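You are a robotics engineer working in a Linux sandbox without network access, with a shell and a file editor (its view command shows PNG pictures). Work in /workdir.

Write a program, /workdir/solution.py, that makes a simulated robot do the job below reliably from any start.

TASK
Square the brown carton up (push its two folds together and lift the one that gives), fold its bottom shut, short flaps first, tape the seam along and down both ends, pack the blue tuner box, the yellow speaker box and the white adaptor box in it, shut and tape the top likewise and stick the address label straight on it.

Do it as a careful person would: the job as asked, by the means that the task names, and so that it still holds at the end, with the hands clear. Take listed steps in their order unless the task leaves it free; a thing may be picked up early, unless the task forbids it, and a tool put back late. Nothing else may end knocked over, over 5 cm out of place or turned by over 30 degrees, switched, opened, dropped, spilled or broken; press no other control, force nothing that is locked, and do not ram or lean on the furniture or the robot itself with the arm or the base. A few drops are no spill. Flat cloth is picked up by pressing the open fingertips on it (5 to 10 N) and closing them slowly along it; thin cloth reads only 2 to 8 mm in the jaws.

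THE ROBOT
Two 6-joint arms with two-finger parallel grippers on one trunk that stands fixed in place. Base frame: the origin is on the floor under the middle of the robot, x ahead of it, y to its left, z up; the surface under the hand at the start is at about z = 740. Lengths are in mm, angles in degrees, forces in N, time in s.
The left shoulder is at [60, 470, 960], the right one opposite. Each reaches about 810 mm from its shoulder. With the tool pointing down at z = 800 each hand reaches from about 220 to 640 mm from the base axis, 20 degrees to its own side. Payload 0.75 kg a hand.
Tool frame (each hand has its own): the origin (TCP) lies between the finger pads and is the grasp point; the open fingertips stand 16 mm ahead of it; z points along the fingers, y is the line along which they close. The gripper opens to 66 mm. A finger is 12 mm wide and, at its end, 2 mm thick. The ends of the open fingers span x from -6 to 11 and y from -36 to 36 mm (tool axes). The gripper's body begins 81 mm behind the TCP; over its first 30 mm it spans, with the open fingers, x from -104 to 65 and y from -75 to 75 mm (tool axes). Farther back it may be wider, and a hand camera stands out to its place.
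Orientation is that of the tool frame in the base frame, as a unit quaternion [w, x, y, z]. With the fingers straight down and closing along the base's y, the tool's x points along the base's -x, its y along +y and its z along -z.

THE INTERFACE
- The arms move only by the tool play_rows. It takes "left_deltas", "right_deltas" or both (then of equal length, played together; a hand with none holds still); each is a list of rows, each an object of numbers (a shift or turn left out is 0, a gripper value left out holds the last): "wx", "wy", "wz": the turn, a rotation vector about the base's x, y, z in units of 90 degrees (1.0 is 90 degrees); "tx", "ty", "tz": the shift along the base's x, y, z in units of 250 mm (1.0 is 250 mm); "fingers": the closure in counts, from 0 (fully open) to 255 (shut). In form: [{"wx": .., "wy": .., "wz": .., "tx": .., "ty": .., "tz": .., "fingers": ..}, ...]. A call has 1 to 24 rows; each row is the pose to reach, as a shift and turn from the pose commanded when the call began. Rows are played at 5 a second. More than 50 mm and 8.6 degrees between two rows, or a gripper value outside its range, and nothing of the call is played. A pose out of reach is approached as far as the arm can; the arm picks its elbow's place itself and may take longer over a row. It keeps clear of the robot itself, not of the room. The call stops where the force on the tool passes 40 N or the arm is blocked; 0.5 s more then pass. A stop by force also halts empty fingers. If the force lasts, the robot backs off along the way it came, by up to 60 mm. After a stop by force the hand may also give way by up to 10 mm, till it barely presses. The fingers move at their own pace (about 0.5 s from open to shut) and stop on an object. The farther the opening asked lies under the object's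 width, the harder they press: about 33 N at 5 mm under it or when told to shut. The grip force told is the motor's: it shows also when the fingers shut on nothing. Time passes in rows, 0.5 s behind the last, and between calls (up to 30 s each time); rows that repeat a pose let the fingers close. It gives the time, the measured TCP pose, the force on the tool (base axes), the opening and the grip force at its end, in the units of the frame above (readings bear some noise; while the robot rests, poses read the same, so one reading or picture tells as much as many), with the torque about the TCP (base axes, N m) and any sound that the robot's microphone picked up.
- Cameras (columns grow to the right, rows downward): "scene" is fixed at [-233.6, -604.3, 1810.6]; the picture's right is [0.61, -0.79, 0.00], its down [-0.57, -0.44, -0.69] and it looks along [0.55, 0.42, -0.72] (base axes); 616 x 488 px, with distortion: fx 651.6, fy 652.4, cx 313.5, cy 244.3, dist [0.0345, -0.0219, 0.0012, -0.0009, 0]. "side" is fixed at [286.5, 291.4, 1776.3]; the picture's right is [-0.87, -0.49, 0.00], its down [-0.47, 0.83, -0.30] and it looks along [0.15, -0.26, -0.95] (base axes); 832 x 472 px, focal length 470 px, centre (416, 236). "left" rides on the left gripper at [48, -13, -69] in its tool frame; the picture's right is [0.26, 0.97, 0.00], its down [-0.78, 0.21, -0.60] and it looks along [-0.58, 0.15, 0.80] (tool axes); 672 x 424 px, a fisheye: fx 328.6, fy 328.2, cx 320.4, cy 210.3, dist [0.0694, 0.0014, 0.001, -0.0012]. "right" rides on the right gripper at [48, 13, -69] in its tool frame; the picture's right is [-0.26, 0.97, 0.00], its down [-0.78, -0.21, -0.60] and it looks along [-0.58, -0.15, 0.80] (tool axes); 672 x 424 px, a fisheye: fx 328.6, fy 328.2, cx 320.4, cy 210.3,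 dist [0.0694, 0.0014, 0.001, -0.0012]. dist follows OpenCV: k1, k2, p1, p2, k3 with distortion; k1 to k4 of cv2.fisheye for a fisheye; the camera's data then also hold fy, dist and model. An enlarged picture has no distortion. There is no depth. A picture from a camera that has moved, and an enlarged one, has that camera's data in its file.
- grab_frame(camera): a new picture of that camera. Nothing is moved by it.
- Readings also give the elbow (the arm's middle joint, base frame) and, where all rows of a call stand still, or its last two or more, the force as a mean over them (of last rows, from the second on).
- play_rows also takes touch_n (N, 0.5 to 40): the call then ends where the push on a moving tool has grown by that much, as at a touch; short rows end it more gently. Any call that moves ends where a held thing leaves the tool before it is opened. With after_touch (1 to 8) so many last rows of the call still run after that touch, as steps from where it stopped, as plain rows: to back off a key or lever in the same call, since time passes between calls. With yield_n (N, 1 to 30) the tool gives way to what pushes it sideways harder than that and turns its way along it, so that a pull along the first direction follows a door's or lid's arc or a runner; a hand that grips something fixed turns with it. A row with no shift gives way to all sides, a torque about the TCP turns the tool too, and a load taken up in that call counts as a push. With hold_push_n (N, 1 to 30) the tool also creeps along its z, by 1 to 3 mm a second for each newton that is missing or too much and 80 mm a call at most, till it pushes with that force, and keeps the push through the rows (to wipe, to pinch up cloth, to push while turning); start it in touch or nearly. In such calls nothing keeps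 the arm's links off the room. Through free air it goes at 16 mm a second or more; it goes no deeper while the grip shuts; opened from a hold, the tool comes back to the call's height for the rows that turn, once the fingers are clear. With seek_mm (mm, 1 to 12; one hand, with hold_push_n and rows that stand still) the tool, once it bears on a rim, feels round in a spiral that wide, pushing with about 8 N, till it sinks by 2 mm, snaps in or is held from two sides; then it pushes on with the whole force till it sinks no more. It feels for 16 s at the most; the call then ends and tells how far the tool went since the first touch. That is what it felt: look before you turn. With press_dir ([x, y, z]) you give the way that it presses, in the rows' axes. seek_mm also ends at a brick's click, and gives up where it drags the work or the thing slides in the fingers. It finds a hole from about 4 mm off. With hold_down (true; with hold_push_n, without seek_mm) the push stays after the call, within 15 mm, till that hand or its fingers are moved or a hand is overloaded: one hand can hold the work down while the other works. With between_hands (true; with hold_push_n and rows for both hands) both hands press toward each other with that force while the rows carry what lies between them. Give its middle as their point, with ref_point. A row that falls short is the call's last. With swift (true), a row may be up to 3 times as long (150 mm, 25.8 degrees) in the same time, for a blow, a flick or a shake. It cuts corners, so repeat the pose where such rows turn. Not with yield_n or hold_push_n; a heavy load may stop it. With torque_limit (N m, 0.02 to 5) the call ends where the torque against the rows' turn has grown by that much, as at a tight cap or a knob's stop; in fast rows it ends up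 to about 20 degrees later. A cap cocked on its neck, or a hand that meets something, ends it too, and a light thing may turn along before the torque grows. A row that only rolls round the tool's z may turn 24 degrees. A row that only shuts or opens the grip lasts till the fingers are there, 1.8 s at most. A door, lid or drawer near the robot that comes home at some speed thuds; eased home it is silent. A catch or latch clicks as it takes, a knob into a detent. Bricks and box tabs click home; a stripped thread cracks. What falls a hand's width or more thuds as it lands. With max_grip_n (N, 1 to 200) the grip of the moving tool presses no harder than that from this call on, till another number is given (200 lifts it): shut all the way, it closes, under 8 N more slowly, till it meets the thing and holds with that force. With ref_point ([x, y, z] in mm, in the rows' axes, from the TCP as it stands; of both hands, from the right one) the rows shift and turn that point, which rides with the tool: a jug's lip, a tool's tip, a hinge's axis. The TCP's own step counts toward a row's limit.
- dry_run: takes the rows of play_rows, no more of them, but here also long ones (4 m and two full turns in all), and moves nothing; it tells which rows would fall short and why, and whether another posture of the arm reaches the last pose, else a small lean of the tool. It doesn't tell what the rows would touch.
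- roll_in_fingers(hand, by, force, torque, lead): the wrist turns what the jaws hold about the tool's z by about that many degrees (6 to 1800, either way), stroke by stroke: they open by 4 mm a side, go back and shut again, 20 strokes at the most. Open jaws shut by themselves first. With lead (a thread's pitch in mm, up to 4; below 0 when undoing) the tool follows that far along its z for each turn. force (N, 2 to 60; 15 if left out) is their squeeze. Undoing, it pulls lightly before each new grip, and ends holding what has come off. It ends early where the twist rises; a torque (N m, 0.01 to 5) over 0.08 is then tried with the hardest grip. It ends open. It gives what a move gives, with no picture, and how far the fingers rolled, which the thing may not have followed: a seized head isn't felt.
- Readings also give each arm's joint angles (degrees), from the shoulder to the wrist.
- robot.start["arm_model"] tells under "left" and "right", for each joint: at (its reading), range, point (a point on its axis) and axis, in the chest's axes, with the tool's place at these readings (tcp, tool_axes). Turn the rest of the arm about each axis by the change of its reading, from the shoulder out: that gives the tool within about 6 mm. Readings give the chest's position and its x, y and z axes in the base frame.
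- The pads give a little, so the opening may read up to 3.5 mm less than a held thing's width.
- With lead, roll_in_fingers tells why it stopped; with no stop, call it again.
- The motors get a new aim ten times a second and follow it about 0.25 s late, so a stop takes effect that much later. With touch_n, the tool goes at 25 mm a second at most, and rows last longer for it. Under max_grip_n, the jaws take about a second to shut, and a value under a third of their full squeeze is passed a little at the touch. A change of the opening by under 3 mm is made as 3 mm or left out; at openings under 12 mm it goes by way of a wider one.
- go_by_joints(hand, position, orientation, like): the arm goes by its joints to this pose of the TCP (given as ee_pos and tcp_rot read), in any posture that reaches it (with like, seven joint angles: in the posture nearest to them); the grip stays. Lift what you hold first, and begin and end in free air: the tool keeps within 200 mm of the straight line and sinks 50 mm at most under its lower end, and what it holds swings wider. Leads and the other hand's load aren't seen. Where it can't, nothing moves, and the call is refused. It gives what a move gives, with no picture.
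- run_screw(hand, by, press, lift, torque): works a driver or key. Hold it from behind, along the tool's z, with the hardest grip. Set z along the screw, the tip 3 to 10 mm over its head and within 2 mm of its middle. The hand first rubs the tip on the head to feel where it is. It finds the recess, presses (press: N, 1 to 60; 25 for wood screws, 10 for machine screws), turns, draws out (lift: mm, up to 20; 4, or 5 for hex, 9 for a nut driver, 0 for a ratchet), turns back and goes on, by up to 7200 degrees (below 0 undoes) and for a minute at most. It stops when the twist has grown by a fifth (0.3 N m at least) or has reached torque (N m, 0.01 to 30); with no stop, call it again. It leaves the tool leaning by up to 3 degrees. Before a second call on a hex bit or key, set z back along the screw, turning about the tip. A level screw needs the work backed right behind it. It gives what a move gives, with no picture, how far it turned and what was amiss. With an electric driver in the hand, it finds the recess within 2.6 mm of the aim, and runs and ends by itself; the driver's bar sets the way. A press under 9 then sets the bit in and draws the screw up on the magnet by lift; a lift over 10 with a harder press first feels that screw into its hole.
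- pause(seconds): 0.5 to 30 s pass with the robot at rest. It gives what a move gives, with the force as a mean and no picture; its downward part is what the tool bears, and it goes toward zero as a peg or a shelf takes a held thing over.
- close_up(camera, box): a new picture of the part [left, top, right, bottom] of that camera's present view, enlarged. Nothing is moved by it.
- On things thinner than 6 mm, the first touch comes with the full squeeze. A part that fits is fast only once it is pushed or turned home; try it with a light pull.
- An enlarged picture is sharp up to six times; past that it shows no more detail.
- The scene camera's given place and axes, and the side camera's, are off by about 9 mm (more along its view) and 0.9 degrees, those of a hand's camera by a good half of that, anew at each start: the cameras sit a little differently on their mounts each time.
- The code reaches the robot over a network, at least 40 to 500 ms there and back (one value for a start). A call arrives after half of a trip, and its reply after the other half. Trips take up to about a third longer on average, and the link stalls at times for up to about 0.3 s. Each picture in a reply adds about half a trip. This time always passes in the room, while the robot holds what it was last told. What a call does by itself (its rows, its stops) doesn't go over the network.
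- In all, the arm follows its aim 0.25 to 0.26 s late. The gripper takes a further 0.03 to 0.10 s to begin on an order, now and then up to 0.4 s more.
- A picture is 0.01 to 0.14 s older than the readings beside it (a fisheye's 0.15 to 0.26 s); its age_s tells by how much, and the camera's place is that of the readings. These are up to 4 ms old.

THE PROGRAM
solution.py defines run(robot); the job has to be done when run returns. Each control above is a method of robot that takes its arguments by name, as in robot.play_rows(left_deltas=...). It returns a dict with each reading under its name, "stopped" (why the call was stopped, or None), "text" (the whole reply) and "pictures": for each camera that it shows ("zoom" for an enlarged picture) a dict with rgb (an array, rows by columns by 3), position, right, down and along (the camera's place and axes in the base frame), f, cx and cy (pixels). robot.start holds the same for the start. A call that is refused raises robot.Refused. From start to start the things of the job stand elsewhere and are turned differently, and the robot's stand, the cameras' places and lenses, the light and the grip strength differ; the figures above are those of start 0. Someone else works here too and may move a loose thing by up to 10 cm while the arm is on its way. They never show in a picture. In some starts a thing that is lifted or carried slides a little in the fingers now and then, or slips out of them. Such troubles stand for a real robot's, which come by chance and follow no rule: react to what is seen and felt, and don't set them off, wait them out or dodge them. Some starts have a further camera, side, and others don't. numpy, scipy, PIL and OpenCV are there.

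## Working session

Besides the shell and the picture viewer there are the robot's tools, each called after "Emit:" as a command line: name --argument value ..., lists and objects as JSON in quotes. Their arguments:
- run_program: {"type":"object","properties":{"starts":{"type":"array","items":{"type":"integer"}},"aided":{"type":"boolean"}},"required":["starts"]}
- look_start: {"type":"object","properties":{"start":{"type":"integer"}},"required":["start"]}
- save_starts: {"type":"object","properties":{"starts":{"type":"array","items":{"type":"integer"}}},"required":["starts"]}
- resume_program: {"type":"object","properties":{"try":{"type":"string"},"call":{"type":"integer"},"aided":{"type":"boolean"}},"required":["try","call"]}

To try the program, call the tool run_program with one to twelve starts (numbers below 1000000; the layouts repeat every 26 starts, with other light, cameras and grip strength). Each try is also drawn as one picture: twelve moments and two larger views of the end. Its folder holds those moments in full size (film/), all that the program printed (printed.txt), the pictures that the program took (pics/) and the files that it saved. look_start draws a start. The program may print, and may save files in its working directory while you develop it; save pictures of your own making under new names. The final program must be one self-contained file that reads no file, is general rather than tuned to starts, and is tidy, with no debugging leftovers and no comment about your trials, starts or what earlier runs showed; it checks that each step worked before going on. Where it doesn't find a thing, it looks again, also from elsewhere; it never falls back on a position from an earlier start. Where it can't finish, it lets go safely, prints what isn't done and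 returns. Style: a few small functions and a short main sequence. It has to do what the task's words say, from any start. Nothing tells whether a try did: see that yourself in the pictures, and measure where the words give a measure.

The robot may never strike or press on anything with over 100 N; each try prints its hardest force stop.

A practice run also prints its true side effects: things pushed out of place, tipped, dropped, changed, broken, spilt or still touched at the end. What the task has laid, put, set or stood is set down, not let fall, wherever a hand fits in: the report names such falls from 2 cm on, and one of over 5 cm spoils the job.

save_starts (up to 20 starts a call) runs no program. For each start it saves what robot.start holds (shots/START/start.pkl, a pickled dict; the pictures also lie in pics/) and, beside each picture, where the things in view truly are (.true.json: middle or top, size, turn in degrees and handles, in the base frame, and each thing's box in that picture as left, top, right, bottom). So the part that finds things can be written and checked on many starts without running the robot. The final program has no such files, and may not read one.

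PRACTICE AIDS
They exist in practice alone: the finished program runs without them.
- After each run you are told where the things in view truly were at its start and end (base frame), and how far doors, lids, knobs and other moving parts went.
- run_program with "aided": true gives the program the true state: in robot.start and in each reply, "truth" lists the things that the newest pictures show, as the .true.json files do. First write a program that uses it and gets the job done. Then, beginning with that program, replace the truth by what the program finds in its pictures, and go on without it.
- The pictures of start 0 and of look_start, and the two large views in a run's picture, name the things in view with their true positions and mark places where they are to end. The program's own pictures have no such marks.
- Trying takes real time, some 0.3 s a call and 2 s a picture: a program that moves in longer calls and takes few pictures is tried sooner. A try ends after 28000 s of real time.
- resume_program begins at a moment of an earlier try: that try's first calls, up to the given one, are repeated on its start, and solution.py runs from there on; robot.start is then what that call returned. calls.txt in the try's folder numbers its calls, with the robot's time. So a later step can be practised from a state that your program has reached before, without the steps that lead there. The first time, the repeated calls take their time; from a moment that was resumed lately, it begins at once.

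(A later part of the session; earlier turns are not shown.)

```bash
cd /workdir && ls p t runs | tail -60 && wc -l p/* && cat p/a_geo.py p/b_arm.py
```

```text
024_start7
025_start7
026_start7
027_start7
028_start7
029_start7
030_start7
031_start7
032_start7
033_start7
034_start7
035_start7
036_start7
037_start7
038_start7
039_start7
040_start7
041_start7
042_start7
043_start7
044_start7
045_start7
046_start7
047_start7
048_start7
049_start7
050_start7
051_start7
052_start7
053_start7
054_start0
054_start10
054_start13
054_start14
054_start17
054_start18
054_start19
054_start2
054_start21
054_start4
054_start5
054_start9
055_start11
056_start0
056_start10
056_start18
056_start7
057_start0
057_start10
057_start18
057_start7

t:
build.py
cal2.py
col.py
fake.py
h54.py
hook.py
th.py
  153 p/a_geo.py
  170 p/b_arm.py
  162 p/c_see.py
  155 p/d_things.py
  163 p/e_bot.py
  219 p/f_carton.py
  190 p/g_flaps.py
  124 p/h_tape.py
   90 p/i_pack.py
 1426 total
"""Squares up a flat carton, shuts and tapes its bottom, packs three boxes, shuts and tapes its top and labels it.

Lengths are in mm, angles in degrees, forces in N. Poses and frames are 4 x 4 matrices in the base frame.
A solid is an array of blocks, a block is its eight corners.
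"""
import copy
import itertools
import re

import cv2
import numpy as np
from scipy.optimize import least_squares
from scipy.spatial.transform import Rotation


class Trouble(Exception):
    """A step did not go as it should."""


# ---------------------------------------------------------------- geometry

X, Y, Z = np.eye(3)
NONE = np.zeros(3)
TIP = 17.0
CUBE = np.array(list(itertools.product((-0.5, 0.5), repeat=3)))
inv = np.linalg.inv
norm = np.linalg.norm


def cos(angle):
    return np.cos(np.radians(angle))


def sin(angle):
    return np.sin(np.radians(angle))


def bearing(x, y):
    return np.degrees(np.arctan2(y, x))


def wrap(angle, period=360):
    return (angle + period / 2) % period - period / 2


def unit(v):
    return np.asarray(v, float) / norm(v)


def pose(place, axes=np.eye(3)):
    T = np.eye(4)
    T[:3, :3], T[:3, 3] = axes, place
    return T


def shift(x=0.0, y=0.0, z=0.0):
    return pose([x, y, z])


def rx(angle):
    c, s = cos(angle), sin(angle)
    return np.array([[1, 0, 0, 0], [0, c, -s, 0], [0, s, c, 0], [0, 0, 0, 1]])


def ry(angle):
    c, s = cos(angle), sin(angle)
    return np.array([[c, 0, s, 0], [0, 1, 0, 0], [-s, 0, c, 0], [0, 0, 0, 1]])


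def rz(angle):
    c, s = cos(angle), sin(angle)
    return np.array([[c, -s, 0, 0], [s, c, 0, 0], [0, 0, 1, 0], [0, 0, 0, 1]])


def level(x, y, z, yaw=0.0):
    return shift(x, y, z) @ rz(yaw)


def yaw_of(T):
    """The turn about the vertical of a frame whose y lies level."""
    return bearing(T[1, 1], -T[0, 1])


def put(T, points):
    return np.asarray(points, float) @ T[:3, :3].T + T[:3, 3]


def up(T, height):
    return shift(z=height) @ T


def back(T, distance):
    return T @ shift(z=-distance)


def about(point, turn):
    return pose(point) @ turn @ pose(-np.asarray(point, float))


def twist(step):
    """A shift and a rotation vector as a matrix."""
    return pose(step[:3], Rotation.from_rotvec(np.radians(step[3:6])).as_matrix())


def between(A, B):
    """The shift and the rotation vector, in base axes, that lead from one pose to another."""
    return np.r_[B[:3, 3] - A[:3, 3], np.degrees(Rotation.from_matrix(B[:3, :3] @ A[:3, :3].T).as_rotvec())]


def moved(T, step):
    return pose(T[:3, 3] + step[:3], twist(step)[:3, :3] @ T[:3, :3])


def blend(A, B, share):
    return moved(A, share * between(A, B))


def apart(A, B):
    step = between(A, B)
    return norm(step[:3]), norm(step[3:])


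def hand(tip, heading=0.0, lean=0.0, roll=0.0):
    """The tool pose with the fingertips at `tip`, pointing down but for `lean` toward `heading`.
    Without roll the fingers close across the heading and the camera trails."""
    return pose(tip) @ rz(heading) @ ry(180 - lean) @ rz(roll) @ shift(z=-TIP)


def block(centre, size):
    return CUBE * size + centre


def planes(solid):
    """Outward normals and offsets of the blocks' faces."""
    a, b, c = (solid[:, corners] for corners in ([0, 4, 0, 2, 0, 1], [1, 5, 1, 3, 2, 3], [2, 6, 4, 6, 4, 5]))
    normals = np.cross(b - a, c - a)
    normals *= np.sign((normals * (a - solid.mean(1, keepdims=True))).sum(2, keepdims=True)) / norm(normals, axis=2, keepdims=True)
    return normals, (normals * a).sum(2, keepdims=True)


def distance(points, solid):
    """How far at least each point is from the nearest block."""
    normals, offsets = planes(solid)
    return (normals @ points.T - offsets).max(1).min(0)


def first_hit(rays, solid):
    """How far, in its own length, each ray from the origin gets before it meets a block."""
    normals, offsets = planes(solid)
    rate = normals @ rays.T + 1e-12
    reach = offsets / rate
    enter, leave = np.where(rate < 0, reach, 0).max(1), np.where(rate > 0, reach, np.inf).min(1)
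    return np.where(enter < leave, enter, np.inf).min(0)
from a_geo import *


# ---------------------------------------------------------------- one arm

LIMITS = np.array([[-174, -103, 3, -174, -104, -174], [174, 69, 177, 174, 125, 174]], float)
UPPER_ARM, FOREARM, HAND, REACH = np.array([59.6, 0, 300]), 300.0, 199.8, 592.0
PARK = np.array([0, -20, 105, 0, 80, 0.0])
OPEN = 66.0
SAG = np.array([0, 0.173, 0.09, 0.40, 0.186, 0])
STICTION = np.array([0.153, 0.443, 0.45, 0.12, 0.21, 0.146])
STIFFNESS = np.array([135, 320, 330, 140, 300, 20])
HAND_BALLS = np.array([[0, 52, -85, 28], [0, -52, -85, 28], [0, 0, -85, 28], [0, 0, -120, 32], [-82, 0, -118, 40],
                       [50, 0, -76, 24], [0, 0, -165, 42], [0, 0, -205, 45]], float)


class Arm:
    """Kinematics of one arm, and the command that takes its soft joints where they are wanted.
    Joint angles are the true ones: the readings plus the offsets that the survey finds."""

    def __init__(self, name, start):
        self.name, self.side = name, 1 if name == 'left' else -1
        self.shoulder = np.array([60, 470 * self.side, 960.0])
        self.offset = np.zeros(6)
        self.take(None)
        self.read(start)
        self.give_in()
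        self.command = self.aim(self.q)
        self.mount = self.given_mount = inv(self.fk(self.q)) @ camera_pose(start['pictures'][name])
        self.cast, self.past_fingers = NONE, np.float32(1)

    def read(self, reply):
        self.reading = np.delete(np.array(reply[self.name + '_joint angles'], float), 2)
        self.gap = reply[self.name + '_finger_gap']

    def take(self, thing, grasp=None, weight=0.0):
        """Notes what the hand holds, that thing's frame in the tool, and its mass."""
        self.holds, self.grasp, self.load, self.tip = thing, grasp, weight, TIP * Z

    def give_in(self):
        """After a stop the robot holds the arm where it has got to."""
        self.q = self.reading + self.offset
        self.command = self.fk(self.reading)
        self.drag, self.push, self.checks = np.zeros(6), NONE, 0

    def chain(self, q):
        """A point on each joint's axis, the axes and the tool pose."""
        m = -self.side
        waist = pose(self.shoulder) @ rz(m * q[0])
        elbow = waist @ ry(q[1]) @ pose(UPPER_ARM) @ ry(q[2] - 90)
        wrist = elbow @ shift(FOREARM) @ rx(m * q[3])
        flange = wrist @ ry(q[4])
        frames = np.array([waist, waist, elbow, wrist, wrist, flange])
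        axes = frames[range(6), :3, [2, 1, 1, 0, 1, 0]] * np.array([[m], [1], [1], [m], [1], [m]])
        return frames[:, :3, 3], axes, flange @ rx(m * q[5]) @ shift(HAND) @ ry(90)

    def fk(self, q):
        return self.chain(q)[2]

    def ik(self, T, near):
        """The joint angles for a tool pose that lie nearest to `near`; None if it is out of reach."""
        m, upper, bend = -self.side, norm(UPPER_ARM), bearing(UPPER_ARM[2], UPPER_ARM[0])
        w = T[:3, 3] - HAND * T[:3, 2] - self.shoulder
        d = norm(w)
        if not 60 < d < upper + FOREARM - 0.5:
            return None
        waist = bearing(w[0], w[1])
        lift = bearing(w[2], norm(w[:2])) - np.degrees(np.arccos((upper ** 2 + d * d - FOREARM ** 2) / (2 * upper * d))) - bend
        elbow = np.degrees(np.arccos((d * d - upper ** 2 - FOREARM ** 2) / (2 * upper * FOREARM))) + bend
        W = (rz(waist) @ ry(lift + elbow - 90)).T[:3, :3] @ (T @ ry(-90))[:3, :3]
        options = np.array([[m * waist, lift, elbow, m * bearing(-s * W[2, 0], s * W[1, 0]),
                             s * bearing(W[0, 0], norm(W[0, 1:])), m * bearing(s * W[0, 2], s * W[0, 1])] for s in (1, -1)])
        options = near + wrap(options - near)
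        return options[np.abs(options - near).sum(1).argmin()]

    def line(self, q, goal, rows):
        """Joint angles along a straight line to a pose, or along a line in joint space; None if a limit is met."""
        if goal.ndim == 1:
            return list(np.linspace(q, goal, rows + 1)[1:])
        start, path = self.fk(q), []
        for i in range(rows):
            q = self.ik(blend(start, goal, (i + 1) / rows), q)
            if q is None or (q < LIMITS[0]).any() or (q > LIMITS[1]).any():
                return None
            path.append(q)
        return path

    def posture(self, poses, bend=1):
        """Joint angles at the first pose from which the others can be followed, the wrist bent this way all along."""
        start = self.ik(poses[0], np.array([0, 0, 90, 0, 90, 0.0]))
        if start is None:
            return None
        if start[4] * bend < 0:
            start = start * [1, 1, 1, 1, -1, 1] + [0, 0, 0, 180, 0, 180]
        q = start = wrap(start)
        for T in poses:
            far, angle = apart(self.fk(q), T)
            path = self.line(q, T, int(max(far / 40, angle / 10)) + 1)
            if path is None or min(p[4] * bend for p in path) < 6:
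                return None
            q = path[-1]
        return start

    def easiest(self, plans):
        """The first of these lists of poses that the arm can follow without stretching out."""
        for poses in plans:
            if self.posture(poses) is not None and max(norm(put(T, -HAND * Z) - self.shoulder) for T in poses) < REACH:
                return poses
        raise Trouble('a pose is out of reach')

    def torques(self, q):
        """What the arm's weight, its load and the wanted push put on each joint, in N m."""
        points, axes, tool = self.chain(q)

        def of(place, force):
            return (axes * np.cross(place - points, force)).sum(1) / 1000
        down = -9.81 * Z
        weight = (of(0.25 * points[1] + 0.75 * points[2], 0.79 * down) * [1, 1, 0, 0, 0, 0]
                  + of(0.38 * points[2] + 0.62 * points[3], 0.73 * down) * [1, 1, 1, 0, 0, 0] + of(put(tool, -75 * Z), 0.955 * down))
        return weight, of(tool[:3, 3], self.load * down), of(put(tool, self.tip), self.push)

    def aim(self, q):
        """The pose to command so that the joints come to rest at q."""
        weight, load, push = self.torques(q)
        friction = (STICTION + [0, 0.087 * abs(weight[1] + load[1]), 0, 0, 0, 0]) * self.drag
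        return self.fk(q - self.offset - SAG * weight + friction + np.degrees((push - load) / STIFFNESS))

    def rows(self, path, pushes, gap):
        """The rows for one call along these joint angles."""
        origin, rows = self.command, []
        for q, self.push in zip(path, pushes):
            self.drag, self.q = np.clip(self.drag + (q - self.q) / 0.15, -1, 1), q
            goal = self.aim(q)
            far, angle = apart(self.command, goal)
            self.command = blend(self.command, goal, 1 / max(1, far / 49.5, angle / 8.5))
            step = between(origin, self.command) / [250, 250, 250, 90, 90, 90]
            rows.append(dict(zip(('tx', 'ty', 'tz', 'wx', 'wy', 'wz'), step.tolist())))
            if gap is not None:
                rows[-1]['fingers'] = round(255 * (1 - gap / OPEN))
        return rows

    def check_command(self):
        """In free air, what the arm misses its goal by is mostly an error in the command that it is thought to hold."""
        self.checks += 1
        self.command = moved(self.command, between(self.fk(self.q - self.offset), self.fk(self.reading)) * max(1 / self.checks, 0.25))

    def at(self):
        return self.fk(self.reading + self.offset)

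    def goal(self):
        return self.fk(self.q)

    def balls(self, q):
        """Spheres (x, y, z, radius) that cover the forearm, the hand and what it holds."""
        points, _, tool = self.chain(q)
        fingers = [[0, s * (self.gap / 2 + y), z, r] for s in (1, -1) for y, z, r in ((1, 11, 7), (7, -12, 15), (13, -45, 27))]
        local = np.vstack([fingers, HAND_BALLS])
        if self.holds:
            local = np.vstack([local, np.c_[put(self.grasp, self.holds.balls[:, :3]), self.holds.balls[:, 3]]])
        forearm = np.linspace(points[2], points[3], 6)[:-1]
        return np.vstack([np.c_[put(tool, local[:, :3]), local[:, 3]], np.c_[forearm, [45] * 5]])

    def to(self, *goals, gap=None, push=None):
        """An order for Bot.move: poses or joint angles to pass, the fingers' gap, and the force to end with."""
        return self, goals, gap, push


def camera_pose(picture):
    u, _, v = np.linalg.svd(np.column_stack([picture['right'], picture['down'], picture['along']]))
    return pose(picture['position'], u @ v)
```

```bash
cd /workdir && cat p/e_bot.py p/f_carton.py
```

```text
from d_things import *


# ---------------------------------------------------------------- the robot at its table

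ROOM = np.array([block([500, 0, BOARD - 50], [2000, 3000, 100]), block([-100, 0, 738], [580, 3000, 200]),
                 block([60, 470, 850], [140, 140, 380]), block([60, -470, 850], [140, 140, 380])])
SIGHT = unit([0, -0.22, 1])
VANTAGES = (-130, 220, 380), (-30, 150, 450), (-220, 120, 330)
CLOSE = (-110, 0, 290), (-140, 90, 380), (-40, -60, 420)
SEARCHES = (24, (-6, 0, 6), 8), (132, range(-40, 41, 8), 12), (224, range(-90, 90, 10), 14)


def poised(bend):
    """An arm clear of the table, its wrist bent by this much."""
    return np.array([10, -30, 120, 0, bend, 0.0])


class Bot:
    """Both arms, and the things that they have to keep clear of."""

    def __init__(self, robot):
        self.robot = robot
        self.left, self.right = self.arms = [Arm(name, robot.start) for name in ('left', 'right')]
        self.things, self.heard = {}, []

    def other(self, arm):
        return self.right if arm is self.left else self.left

    def call(self, control, arms, **arguments):
        """A control that moves these arms."""
        try:
            reply = getattr(self.robot, control)(**arguments)
        except self.robot.Refused as refusal:
            for arm in arms:
                arm.give_in()
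            raise Trouble(str(refusal))
        for arm in self.arms:
            arm.read(reply)
        self.heard += ', '.join(re.findall(r'^heard: (.*)', reply['text'], re.M)).split(', ')
        if reply['stopped']:
            for arm in arms:
                arm.give_in()
            raise Trouble(reply['stopped'])

    def paths(self, orders, mm, deg):
        """Joint angles, row by row, that take the arms through their goals in step with each other."""
        paths = [[arm.q] for arm, *_ in orders]
        for leg in range(max(len(goals) for _, goals, *_ in orders)):
            def lines(rows):
                found = [arm.line(path[-1], goals[min(leg, len(goals) - 1)], rows) for path, (arm, goals, *_) in zip(paths, orders)]
                if None in found:
                    raise Trouble('a pose is out of reach')
                return found
            sizes = [np.divide(apart(arm.fk(a), arm.fk(b)), (mm, deg)).max()
                     for (arm, *_), path, line in zip(orders, paths, lines(8)) for a, b in zip(path[-1:] + line, line)]
            paths = [path + line for path, line in zip(paths, lines(max(1, int(np.ceil(8 * max(sizes))))))]
        return [path[1:] for path in paths]

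    def move(self, *orders, mm=36, deg=6.5, free=False, rest=0, **options):
        """Plays orders made by Arm.to, by at most mm and deg a row, and then `rest` still rows."""
        paths, rest = self.paths(orders, mm, deg), max(rest, 2 * free)
        pushes = [list(np.linspace(arm.push, arm.push if push is None else push, len(path) + 1)[1:])
                  for (arm, _, _, push), path in zip(orders, paths)]
        paths, pushes = ([each + each[-1:] * rest for each in lists] for lists in (paths, pushes))
        for part in np.array_split(range(len(paths[0])), -(-len(paths[0]) // 24)):
            rows = {arm.name + '_deltas': arm.rows([path[i] for i in part], [push[i] for i in part], gap)
                    for (arm, _, gap, _), path, push in zip(orders, paths, pushes)}
            self.call('play_rows', [arm for arm, *_ in orders], **rows, **options)
        for arm, *_ in orders if free else ():
            if np.abs(arm.reading + arm.offset - arm.q).max() > 8:
                self.swing(arm, arm.q)
            arm.check_command()

    def swing(self, arm, q):
        """By the robot's own joint move, for where rows have left the arm in another posture."""
        arm.q, arm.push, arm.checks = q, NONE, 0
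        arm.command = arm.aim(q)
        x, y, z, w = Rotation.from_matrix(arm.command[:3, :3]).as_quat().tolist()
        self.call('go_by_joints', [arm], hand=arm.name, position=arm.command[:3, 3].tolist(), orientation=[w, x, y, z],
                  like=np.insert(q - arm.offset, 2, 0).tolist())

    def grip(self, arms, gap, **options):
        self.move(*(arm.to(arm.q, gap=gap) for arm in arms), rest=3, **options)

    def clearances(self, arm, path):
        """How far the arm is from everything else at each of these joint angles."""
        solid = np.concatenate([ROOM] + [thing.solid() for thing in self.things.values() if thing is not arm.holds])
        balls, other = np.array([arm.balls(q) for q in path]), self.other(arm).balls(self.other(arm).q)
        room = distance(balls[..., :3].reshape(-1, 3), solid).reshape(len(path), -1)
        mutual = (norm(balls[:, :, None, :3] - other[:, :3], axis=3) - other[:, 3]).min(2)
        return (np.minimum(room, mutual) - balls[..., 3]).min(1)

    def margin(self, arm, route):
        """By how much a route through these joint angles keeps the clearance that it should; that is less near its ends."""
        path = np.concatenate([np.linspace(a, b, 2 + int(np.abs(b - a).max() / 4)) for a, b in zip([arm.q] + route, route)])
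        clear, way = self.clearances(arm, path), np.r_[0, np.cumsum(np.abs(np.diff(path, axis=0)).max(1))]
        return (clear - np.minimum(35, np.minimum(clear[0] + way, clear[-1] + way[-1] - way))).min()

    def bend_over(self, arm, **options):
        """Takes the wrist to the other side of straight, with no row ending near that singular posture."""
        way = -np.sign(arm.q[4])
        self.travel(arm, poised(-20 * way), **options)
        self.move(arm.to(poised(arm.offset[4] - 2.1 * way)), deg=4)
        self.move(arm.to(poised(arm.offset[4] + 6.1 * way)), mm=48, deg=8.4)
        self.move(arm.to(poised(20 * way)), deg=4, free=True)

    def travel(self, arm, *poses, gap=None, bend=1, **options):
        """Through free air to these joint angles, or to the first pose in a posture that can follow the others."""
        q = poses[0] if poses[0].ndim == 1 else arm.posture(poses, bend)
        if q is None:
            raise Trouble('a pose is out of reach')
        if q[4] * arm.q[4] < 0:
            self.bend_over(arm, **options)
        routes, best = [[q]], (-np.inf, None)
        for lift in np.outer((12, 25, 45), [0, -1, 0, 0, 0, 0]):
            home = np.r_[PARK[:3], arm.q[3:]] + lift, np.r_[PARK[:3], q[3:]] + lift
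            routes += [[(arm.q + q) / 2 + lift, q], [arm.q + lift, q + lift, q], [arm.q + lift, *home, q + lift, q]]
        for route in routes:
            best = max(best, (self.margin(arm, route), route), key=lambda each: each[0])
            if best[0] > -1:
                break
        if best[0] < -30:
            raise Trouble('no free way for the %s arm' % arm.name)
        self.move(arm.to(*best[1], gap=gap, push=NONE), free=True, **options)

    def look(self, arm):
        return View(self.robot.grab_frame(camera=arm.name)['pictures'][arm.name], arm, self.other(arm))

    def vantage(self, arm, target, offset):
        """The easiest posture that aims the open hand's camera at a point from this offset, mirrored for the right arm."""
        def facing(v):
            return rz(bearing(v[0], v[1])) @ ry(bearing(v[2], norm(v[:2])))
        for inward in np.arange(0, 0.8, 0.1):
            eye = target + np.multiply(offset, [1, arm.side, 1])
            eye[:2] += inward * (arm.shoulder - eye)[:2]
            poses = [pose(eye) @ facing(target - eye) @ rz(180 + roll) @ inv(facing(arm.mount[:3, :3] @ SIGHT)) @ pose(-arm.mount[:3, 3])
                     for roll in range(-80, 81, 20)]
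            postures = [q for q in (arm.posture([T]) for T in poses) if q is not None and q[4] > 15 and q[2] > 25]
            postures = [q for q in postures if self.clearances(arm, [q])[0] > 25]
            if postures:
                return min(postures, key=lambda q: norm(q[3:] - PARK[3:]))
        raise Trouble('no place to look from')

    def look_at(self, arms, target, offset):
        for arm in arms:
            self.travel(arm, self.vantage(arm, target, offset), gap=OPEN)
        return [self.look(arm) for arm in arms]

    def find(self, thing, arms, views=None, offsets=VANTAGES, give=(), enough=0.6):
        """Sees where a thing is: near where it is thought to be, else farther round, else from elsewhere."""
        for offset in ((None,) if views else ()) + offsets:
            views = views if offset is None else self.look_at(arms, thing.place(), offset)
            results = []
            for span, turns, cell in SEARCHES:
                results.append(locate(thing, views, span, turns, cell, give))
                if results[-1][2] > max(enough, 0.7):
                    break
            frame, angles, found = max(results, key=lambda result: result[2])
            if found > enough:
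                thing.frame, thing.angles, self.things[thing.name] = frame, angles, thing
                return views
        raise Trouble('the %s is not to be found' % thing.name)
from e_bot import *


# ---------------------------------------------------------------- taking stock

BOXES = (('blue tuner box', BLUE, (120, 50, 40)), ('yellow speaker box', YELLOW, (110, 42, 36)), ('white adaptor box', WHITE, (140, 54, 48)))
GUN = [block([-93.5, -17, 0], [119, 28, 34])] + disc([33, 8, 0], 55, 48)
FEEDER_TOP = 823.0


def survey(bot):
    """Looks at the flat carton from many postures, which also shows how the arms and cameras truly stand."""
    carton = bot.carton = Thing('carton', [BROWN], carton_shape, level(450, -20, TABLE + 7) @ LYING, [2, 0, 0, 0, 0, 0])
    views = []
    for q in SURVEY:
        bot.move(*(arm.to(q) for arm in bot.arms), free=True)
        views += [bot.look(arm) for arm in bot.arms]
    if calibrate(bot.arms, views, carton) < 0.6:
        raise Trouble('the flat carton is not to be found')
    bot.things[carton.name] = carton
    take_stock(bot, views)


def take_stock(bot, views):
    """Finds the other things, and the lane between the two boards in which the carton is worked on."""
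    def find(arm, name, colours, shape, frame, enough=0.35, **more):
        thing = Thing(name, colours, shape, frame, **more)
        bot.find(thing, [arm], views, enough=enough)
        return thing
    x, y, _ = bot.carton.place()
    orders = find(bot.left, 'order board', [GREEN], [block(NONE, [220, 340, 1])], level(x + 40, y + 390, BOARD))
    bot.boxes = [find(bot.left, name, [colour], [block(NONE, size)], up(orders.frame, size[2] / 2),
                      balls=[(x, 0, 0, 36) for x in (-45, 0, 45)]) for name, colour, size in BOXES]
    bot.label = find(bot.right, 'label', [PAPER], [block(NONE, [114, 76, 0.5])], level(x + 100, y - 300, FEEDER_TOP), balls=[(30, 0, 0, 40)])
    reconcile(bot.arms, [(view, thing) for view in views for thing in bot.things.values() if view.shows(thing.solid()).sum() > 2], bot.carton)
    bot.things['feeder'] = Thing('feeder', [], [block([26, 0, -37.5], [118, 120, 75])], bot.label.frame)
    bot.gun = find(bot.right, 'tape gun', [RED, TAPE], GUN, bot.label.frame @ shift(-80, -130, -46),
                   balls=[(-130, -17, 0, 25), (33, 8, 0, 60), (120, -35, 0, 40)])
    tools = Thing('packing board', [], [block(NONE, [340, 260, 1])], bot.label.frame @ shift(-70, -55, BOARD - FEEDER_TOP))
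    middle = np.array([[470, (orders.place()[1] + tools.place()[1]) / 2, BOARD]])
    left, right = (distance(middle, board.solid())[0] for board in (orders, tools))
    bot.lane = level(465, middle[0, 1] + (left - right) / 2, TABLE, np.mean([wrap(yaw_of(board.frame), 90) for board in (orders, tools)]))
    bot.lane_width = left + right


def in_lane(bot, wanted, leeway):
    """The y nearest to the wanted one that is within `leeway` of the lane's middle."""
    return np.clip(wanted, bot.lane[1, 3] - leeway, bot.lane[1, 3] + leeway)


def resting(bot, frame, height=0.0, angles=None):
    """This frame of the carton, raised or lowered till the carton's lowest corner is at this height over the table."""
    return up(frame, TABLE + height - put(frame, bot.carton.blocks(angles))[..., 2].min())


def see_carton(bot, frame=None, wall=None, upper=None, give=(1, 3, 3, 3, 3, 0)):
    """Notes how the carton should now be, then looks where it is and how far its wall and upper flaps are turned."""
    carton = bot.carton
    carton.angles[0] = carton.angles[0] if wall is None else wall
    carton.angles[1:5] = carton.angles[1:5] if upper is None else upper
    carton.frame = resting(bot, carton.frame if frame is None else frame)
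    views = bot.find(carton, bot.arms, give=give)
    carton.frame = resting(bot, carton.frame)
    return views


def check(worked, complaint):
    if not worked:
        raise Trouble(complaint)


# ---------------------------------------------------------------- squaring the carton up

FOLD = (LENGTH + WIDTH) / 2


def floor_of(carton):
    """The level frame on the table under a carton that lies on its front wall."""
    return level(*carton.place()[:2], TABLE, yaw_of(carton.frame))


def drag_flat(bot):
    """Slides the flat carton, under the fingertips, to where both folds can be got at."""
    goal = bot.lane @ shift(y=min(0, bot.lane_width / 2 - FOLD - 24))

    def tips(F, height):
        return [F @ hand([0, y, z + height], -45 * arm.side, 12) for arm, y, z in zip(bot.arms, (160, -150), (9, 14))]
    for _ in range(3):
        start = floor_of(bot.carton)
        far, angle = apart(start, goal)
        if far < 12 and angle < 4:
            return
        for arm, *poses in zip(bot.arms, tips(start, 40), tips(start, 0), tips(goal, 0)):
            bot.travel(arm, *poses, gap=0)
        bot.move(*(arm.to(T, push=-9 * Z) for arm, T in zip(bot.arms, tips(start, 0))), mm=7)
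        pull = 2 * unit(goal[:3, 3] - start[:3, 3]) - 9 * Z
        bot.move(*(arm.to(T, push=pull) for arm, T in zip(bot.arms, tips(goal, 0))), mm=10, deg=2, rest=1)
        bot.move(*(arm.to(T, push=NONE) for arm, T in zip(bot.arms, tips(goal, 40))), mm=10)
        see_carton(bot, goal @ LYING, give=(0, 0, 0, 0, 0, 0))
    check(apart(floor_of(bot.carton), goal)[0] < 22, 'the flat carton does not slide')


def left_fold(F, y=0.0, z=0.0):
    """The shut left fingers on the table, their inner edge at the height of the left fold's crease."""
    return F @ hand([-32, FOLD + 7.5 + y, 1 + z], -90, 21, 180)


def right_fold(F, y=0.0, z=0.0, lean=7.6):
    """The right fingers astride the right fold: the inner one on the back wall, the outer one's edge in the crease."""
    return F @ hand([-32, -FOLD + y + 15 * cos(lean), 10 + z + 15 * sin(lean)], 90, lean, 90)


def press_folds(bot, F, force):
    """Pushes the folds together and lifts the right one. Tells whether the carton gave."""
    left, right = bot.arms
    inward = F[:3, 1]

    def squeeze(force, lift, lean=7.6, **options):
        bot.move(left.to(left_fold(F), push=-force * inward - 7 * Z), right.to(right_fold(F, 0, lift, lean), push=force * inward), **options)
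        return norm(put(left.at(), TIP * Z) - put(right.at(), [0, -15, TIP]))
    bot.travel(left, left_fold(F, 10, 40), left_fold(F), gap=0)
    bot.travel(right, right_fold(F, -10, 40), right_fold(F), right_fold(F, 140, 160, 45), gap=30)
    bot.move(left.to(left_fold(F, 9), push=-7 * Z), right.to(right_fold(F, -10), push=-4 * Z), mm=6)
    bot.move(left.to(left_fold(F), push=-10 * inward - 7 * Z), right.to(right_fold(F), push=10 * inward - 4 * Z), mm=2)
    flat = squeeze(12, 0, rest=2)
    squeeze(12, 18, mm=4)
    squeeze(force, 20, mm=0.4, rest=2)
    squeeze(force - 4, 45, mm=5)
    if flat - squeeze(12, 70, 12, mm=5, rest=2) > 6:
        return True
    squeeze(10, 3, mm=8)
    bot.move(left.to(left_fold(F, 9), left_fold(F, 10, 40), push=NONE), right.to(right_fold(F, -10, 3), right_fold(F, -10, 40), push=NONE), mm=6)
    return False


def open_out(bot, F):
    """Works the creases loose: the right fold goes up and over till the carton is about square, and is let down again."""
    left, right = bot.arms

    def arc(walls, force, over=0):
        poses = [right_fold(F, WIDTH * (1 - cos(wall)), WIDTH * sin(wall) - 6 + over, np.interp(wall, (25, 70), (12, 45))) for wall in walls]
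        bot.move(left.to(left_fold(F), push=-force * F[:3, 1] - 4 * Z), right.to(*poses, push=force * F[:3, 1]), mm=8, deg=3)
    arc((32,), 4)
    arc((42, 52, 62, 72, 80), 4)
    arc((70, 60, 50), 1, 5)
    bot.move(left.to(left_fold(F)), right.to(right_fold(F, 20, 130, 28), right_fold(F, -10, 150, 28), push=NONE), mm=10)
    bot.move(left.to(left_fold(F, 8), left_fold(F, 8, 90), push=NONE), mm=12)


def pop(bot):
    for force in (24, 29, 34):
        drag_flat(bot)
        F = floor_of(bot.carton)
        gave = press_folds(bot, F, force)
        if gave:
            open_out(bot, F)
        see_carton(bot, F @ shift(y=-8 * gave) @ LYING, wall=22 if gave else 2, give=(10, 1, 1, 1, 1, 0))
        if bot.carton.angles[0] > 12:
            return
    raise Trouble('the folds do not give')


def stand_up(bot):
    """Takes the half-open carton by its back bottom flap and stands it bottom up."""
    carton, arm = bot.carton, bot.left if bot.lane[1, 3] > 0 else bot.right
    wall = carton.angles[0] + 9
    goal = resting(bot, level(405, bot.lane[1, 3], 0))
    spot = [FLAP - 28, WIDTH * cos(wall) / 2, 0]
    pinch = hand(spot, 180 + 30 * arm.side, 90, -90 * arm.side)
    pick, grasp = carton.frame @ panel(BACK, carton.angles[0]) @ about(spot, ry(27)) @ pinch, panel(BACK, wall) @ pinch
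    carry = [resting(bot, blend(pick @ inv(grasp), goal, share), 25, [wall, 0, 0, 0, 0, 0]) @ grasp for share in np.linspace(0, 1, 6)]
    bot.travel(bot.other(arm), PARK)
    bot.travel(arm, up(back(pick, 50), 30), back(pick, 45), pick, *carry, goal @ grasp, gap=50)
    bot.move(arm.to(back(pick, 45)), free=True)
    bot.move(arm.to(pick), mm=12)
    bot.grip([arm], 0)
    check(arm.gap > 1, 'the flap is not in the fingers')
    bot.move(arm.to(*carry), mm=15, deg=4)
    bot.move(arm.to(goal @ grasp), mm=6)
    bot.grip([arm], 40)
    bot.move(arm.to(back(goal @ grasp, 55)), mm=15)
    see_carton(bot, goal, wall=wall, give=(10, 3, 3, 3, 3, 0))


def first_plan(bot, plans):
    """The first of these plans, each a list of poses for either arm, that both can follow."""
    for plan in plans:
        if all(arm.posture(poses) is not None for arm, poses in zip(bot.arms, plan)):
            return plan
    raise Trouble('the carton is out of reach')


def shear(bot):
    """Takes both long flaps and shears the carton well past square, so that it springs back to square."""
    start, wall = bot.carton.frame, bot.carton.angles[0]
    over, goal = (resting(bot, level(405, in_lane(bot, 0, leeway), 0)) for leeway in (35, 80))
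    stages = [(blend(start, over, min(1, (w - wall) / 50)), w) for w in np.linspace(wall, 135, 7)] + [(blend(over, goal, 0.5), 112), (goal, 90)]

    def plan(lean):
        def grasp(arm, frame, w):
            return frame @ hand(put(panel(1 - arm.side, w), [FLAP - 25, 0, 0]) + arm.side * 80 * Y, -90 * arm.side, lean, 180)
        return [[up(grasp(arm, start, wall), 55), grasp(arm, start, wall), *(up(grasp(arm, *stage), 6) for stage in stages),
                 grasp(arm, goal, 90), up(grasp(arm, goal, 90), 60)] for arm in bot.arms]
    poses = first_plan(bot, map(plan, (35, 42, 50, 58)))

    def move(part, **options):
        bot.move(*(arm.to(*each[part]) for arm, each in zip(bot.arms, poses)), **options)
    for arm, each in zip(bot.arms, poses):
        bot.travel(arm, *each, gap=46)
    move(slice(1, 2), mm=12)
    bot.grip(bot.arms, 0)
    held = min(arm.gap for arm in bot.arms) > 1
    if held:
        move(slice(2, -2), mm=10)
        move(slice(-2, -1), mm=4, rest=1)
    bot.grip(bot.arms, 46)
    bot.move(*(arm.to(up(arm.goal(), 60)) for arm in bot.arms), mm=15)
    see_carton(bot, goal if held else start, wall=89 if held else wall, give=(8, 3, 3, 3, 3, 0))
    check(abs(bot.carton.angles[0] - 90) < 7, 'the carton is not square')
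```

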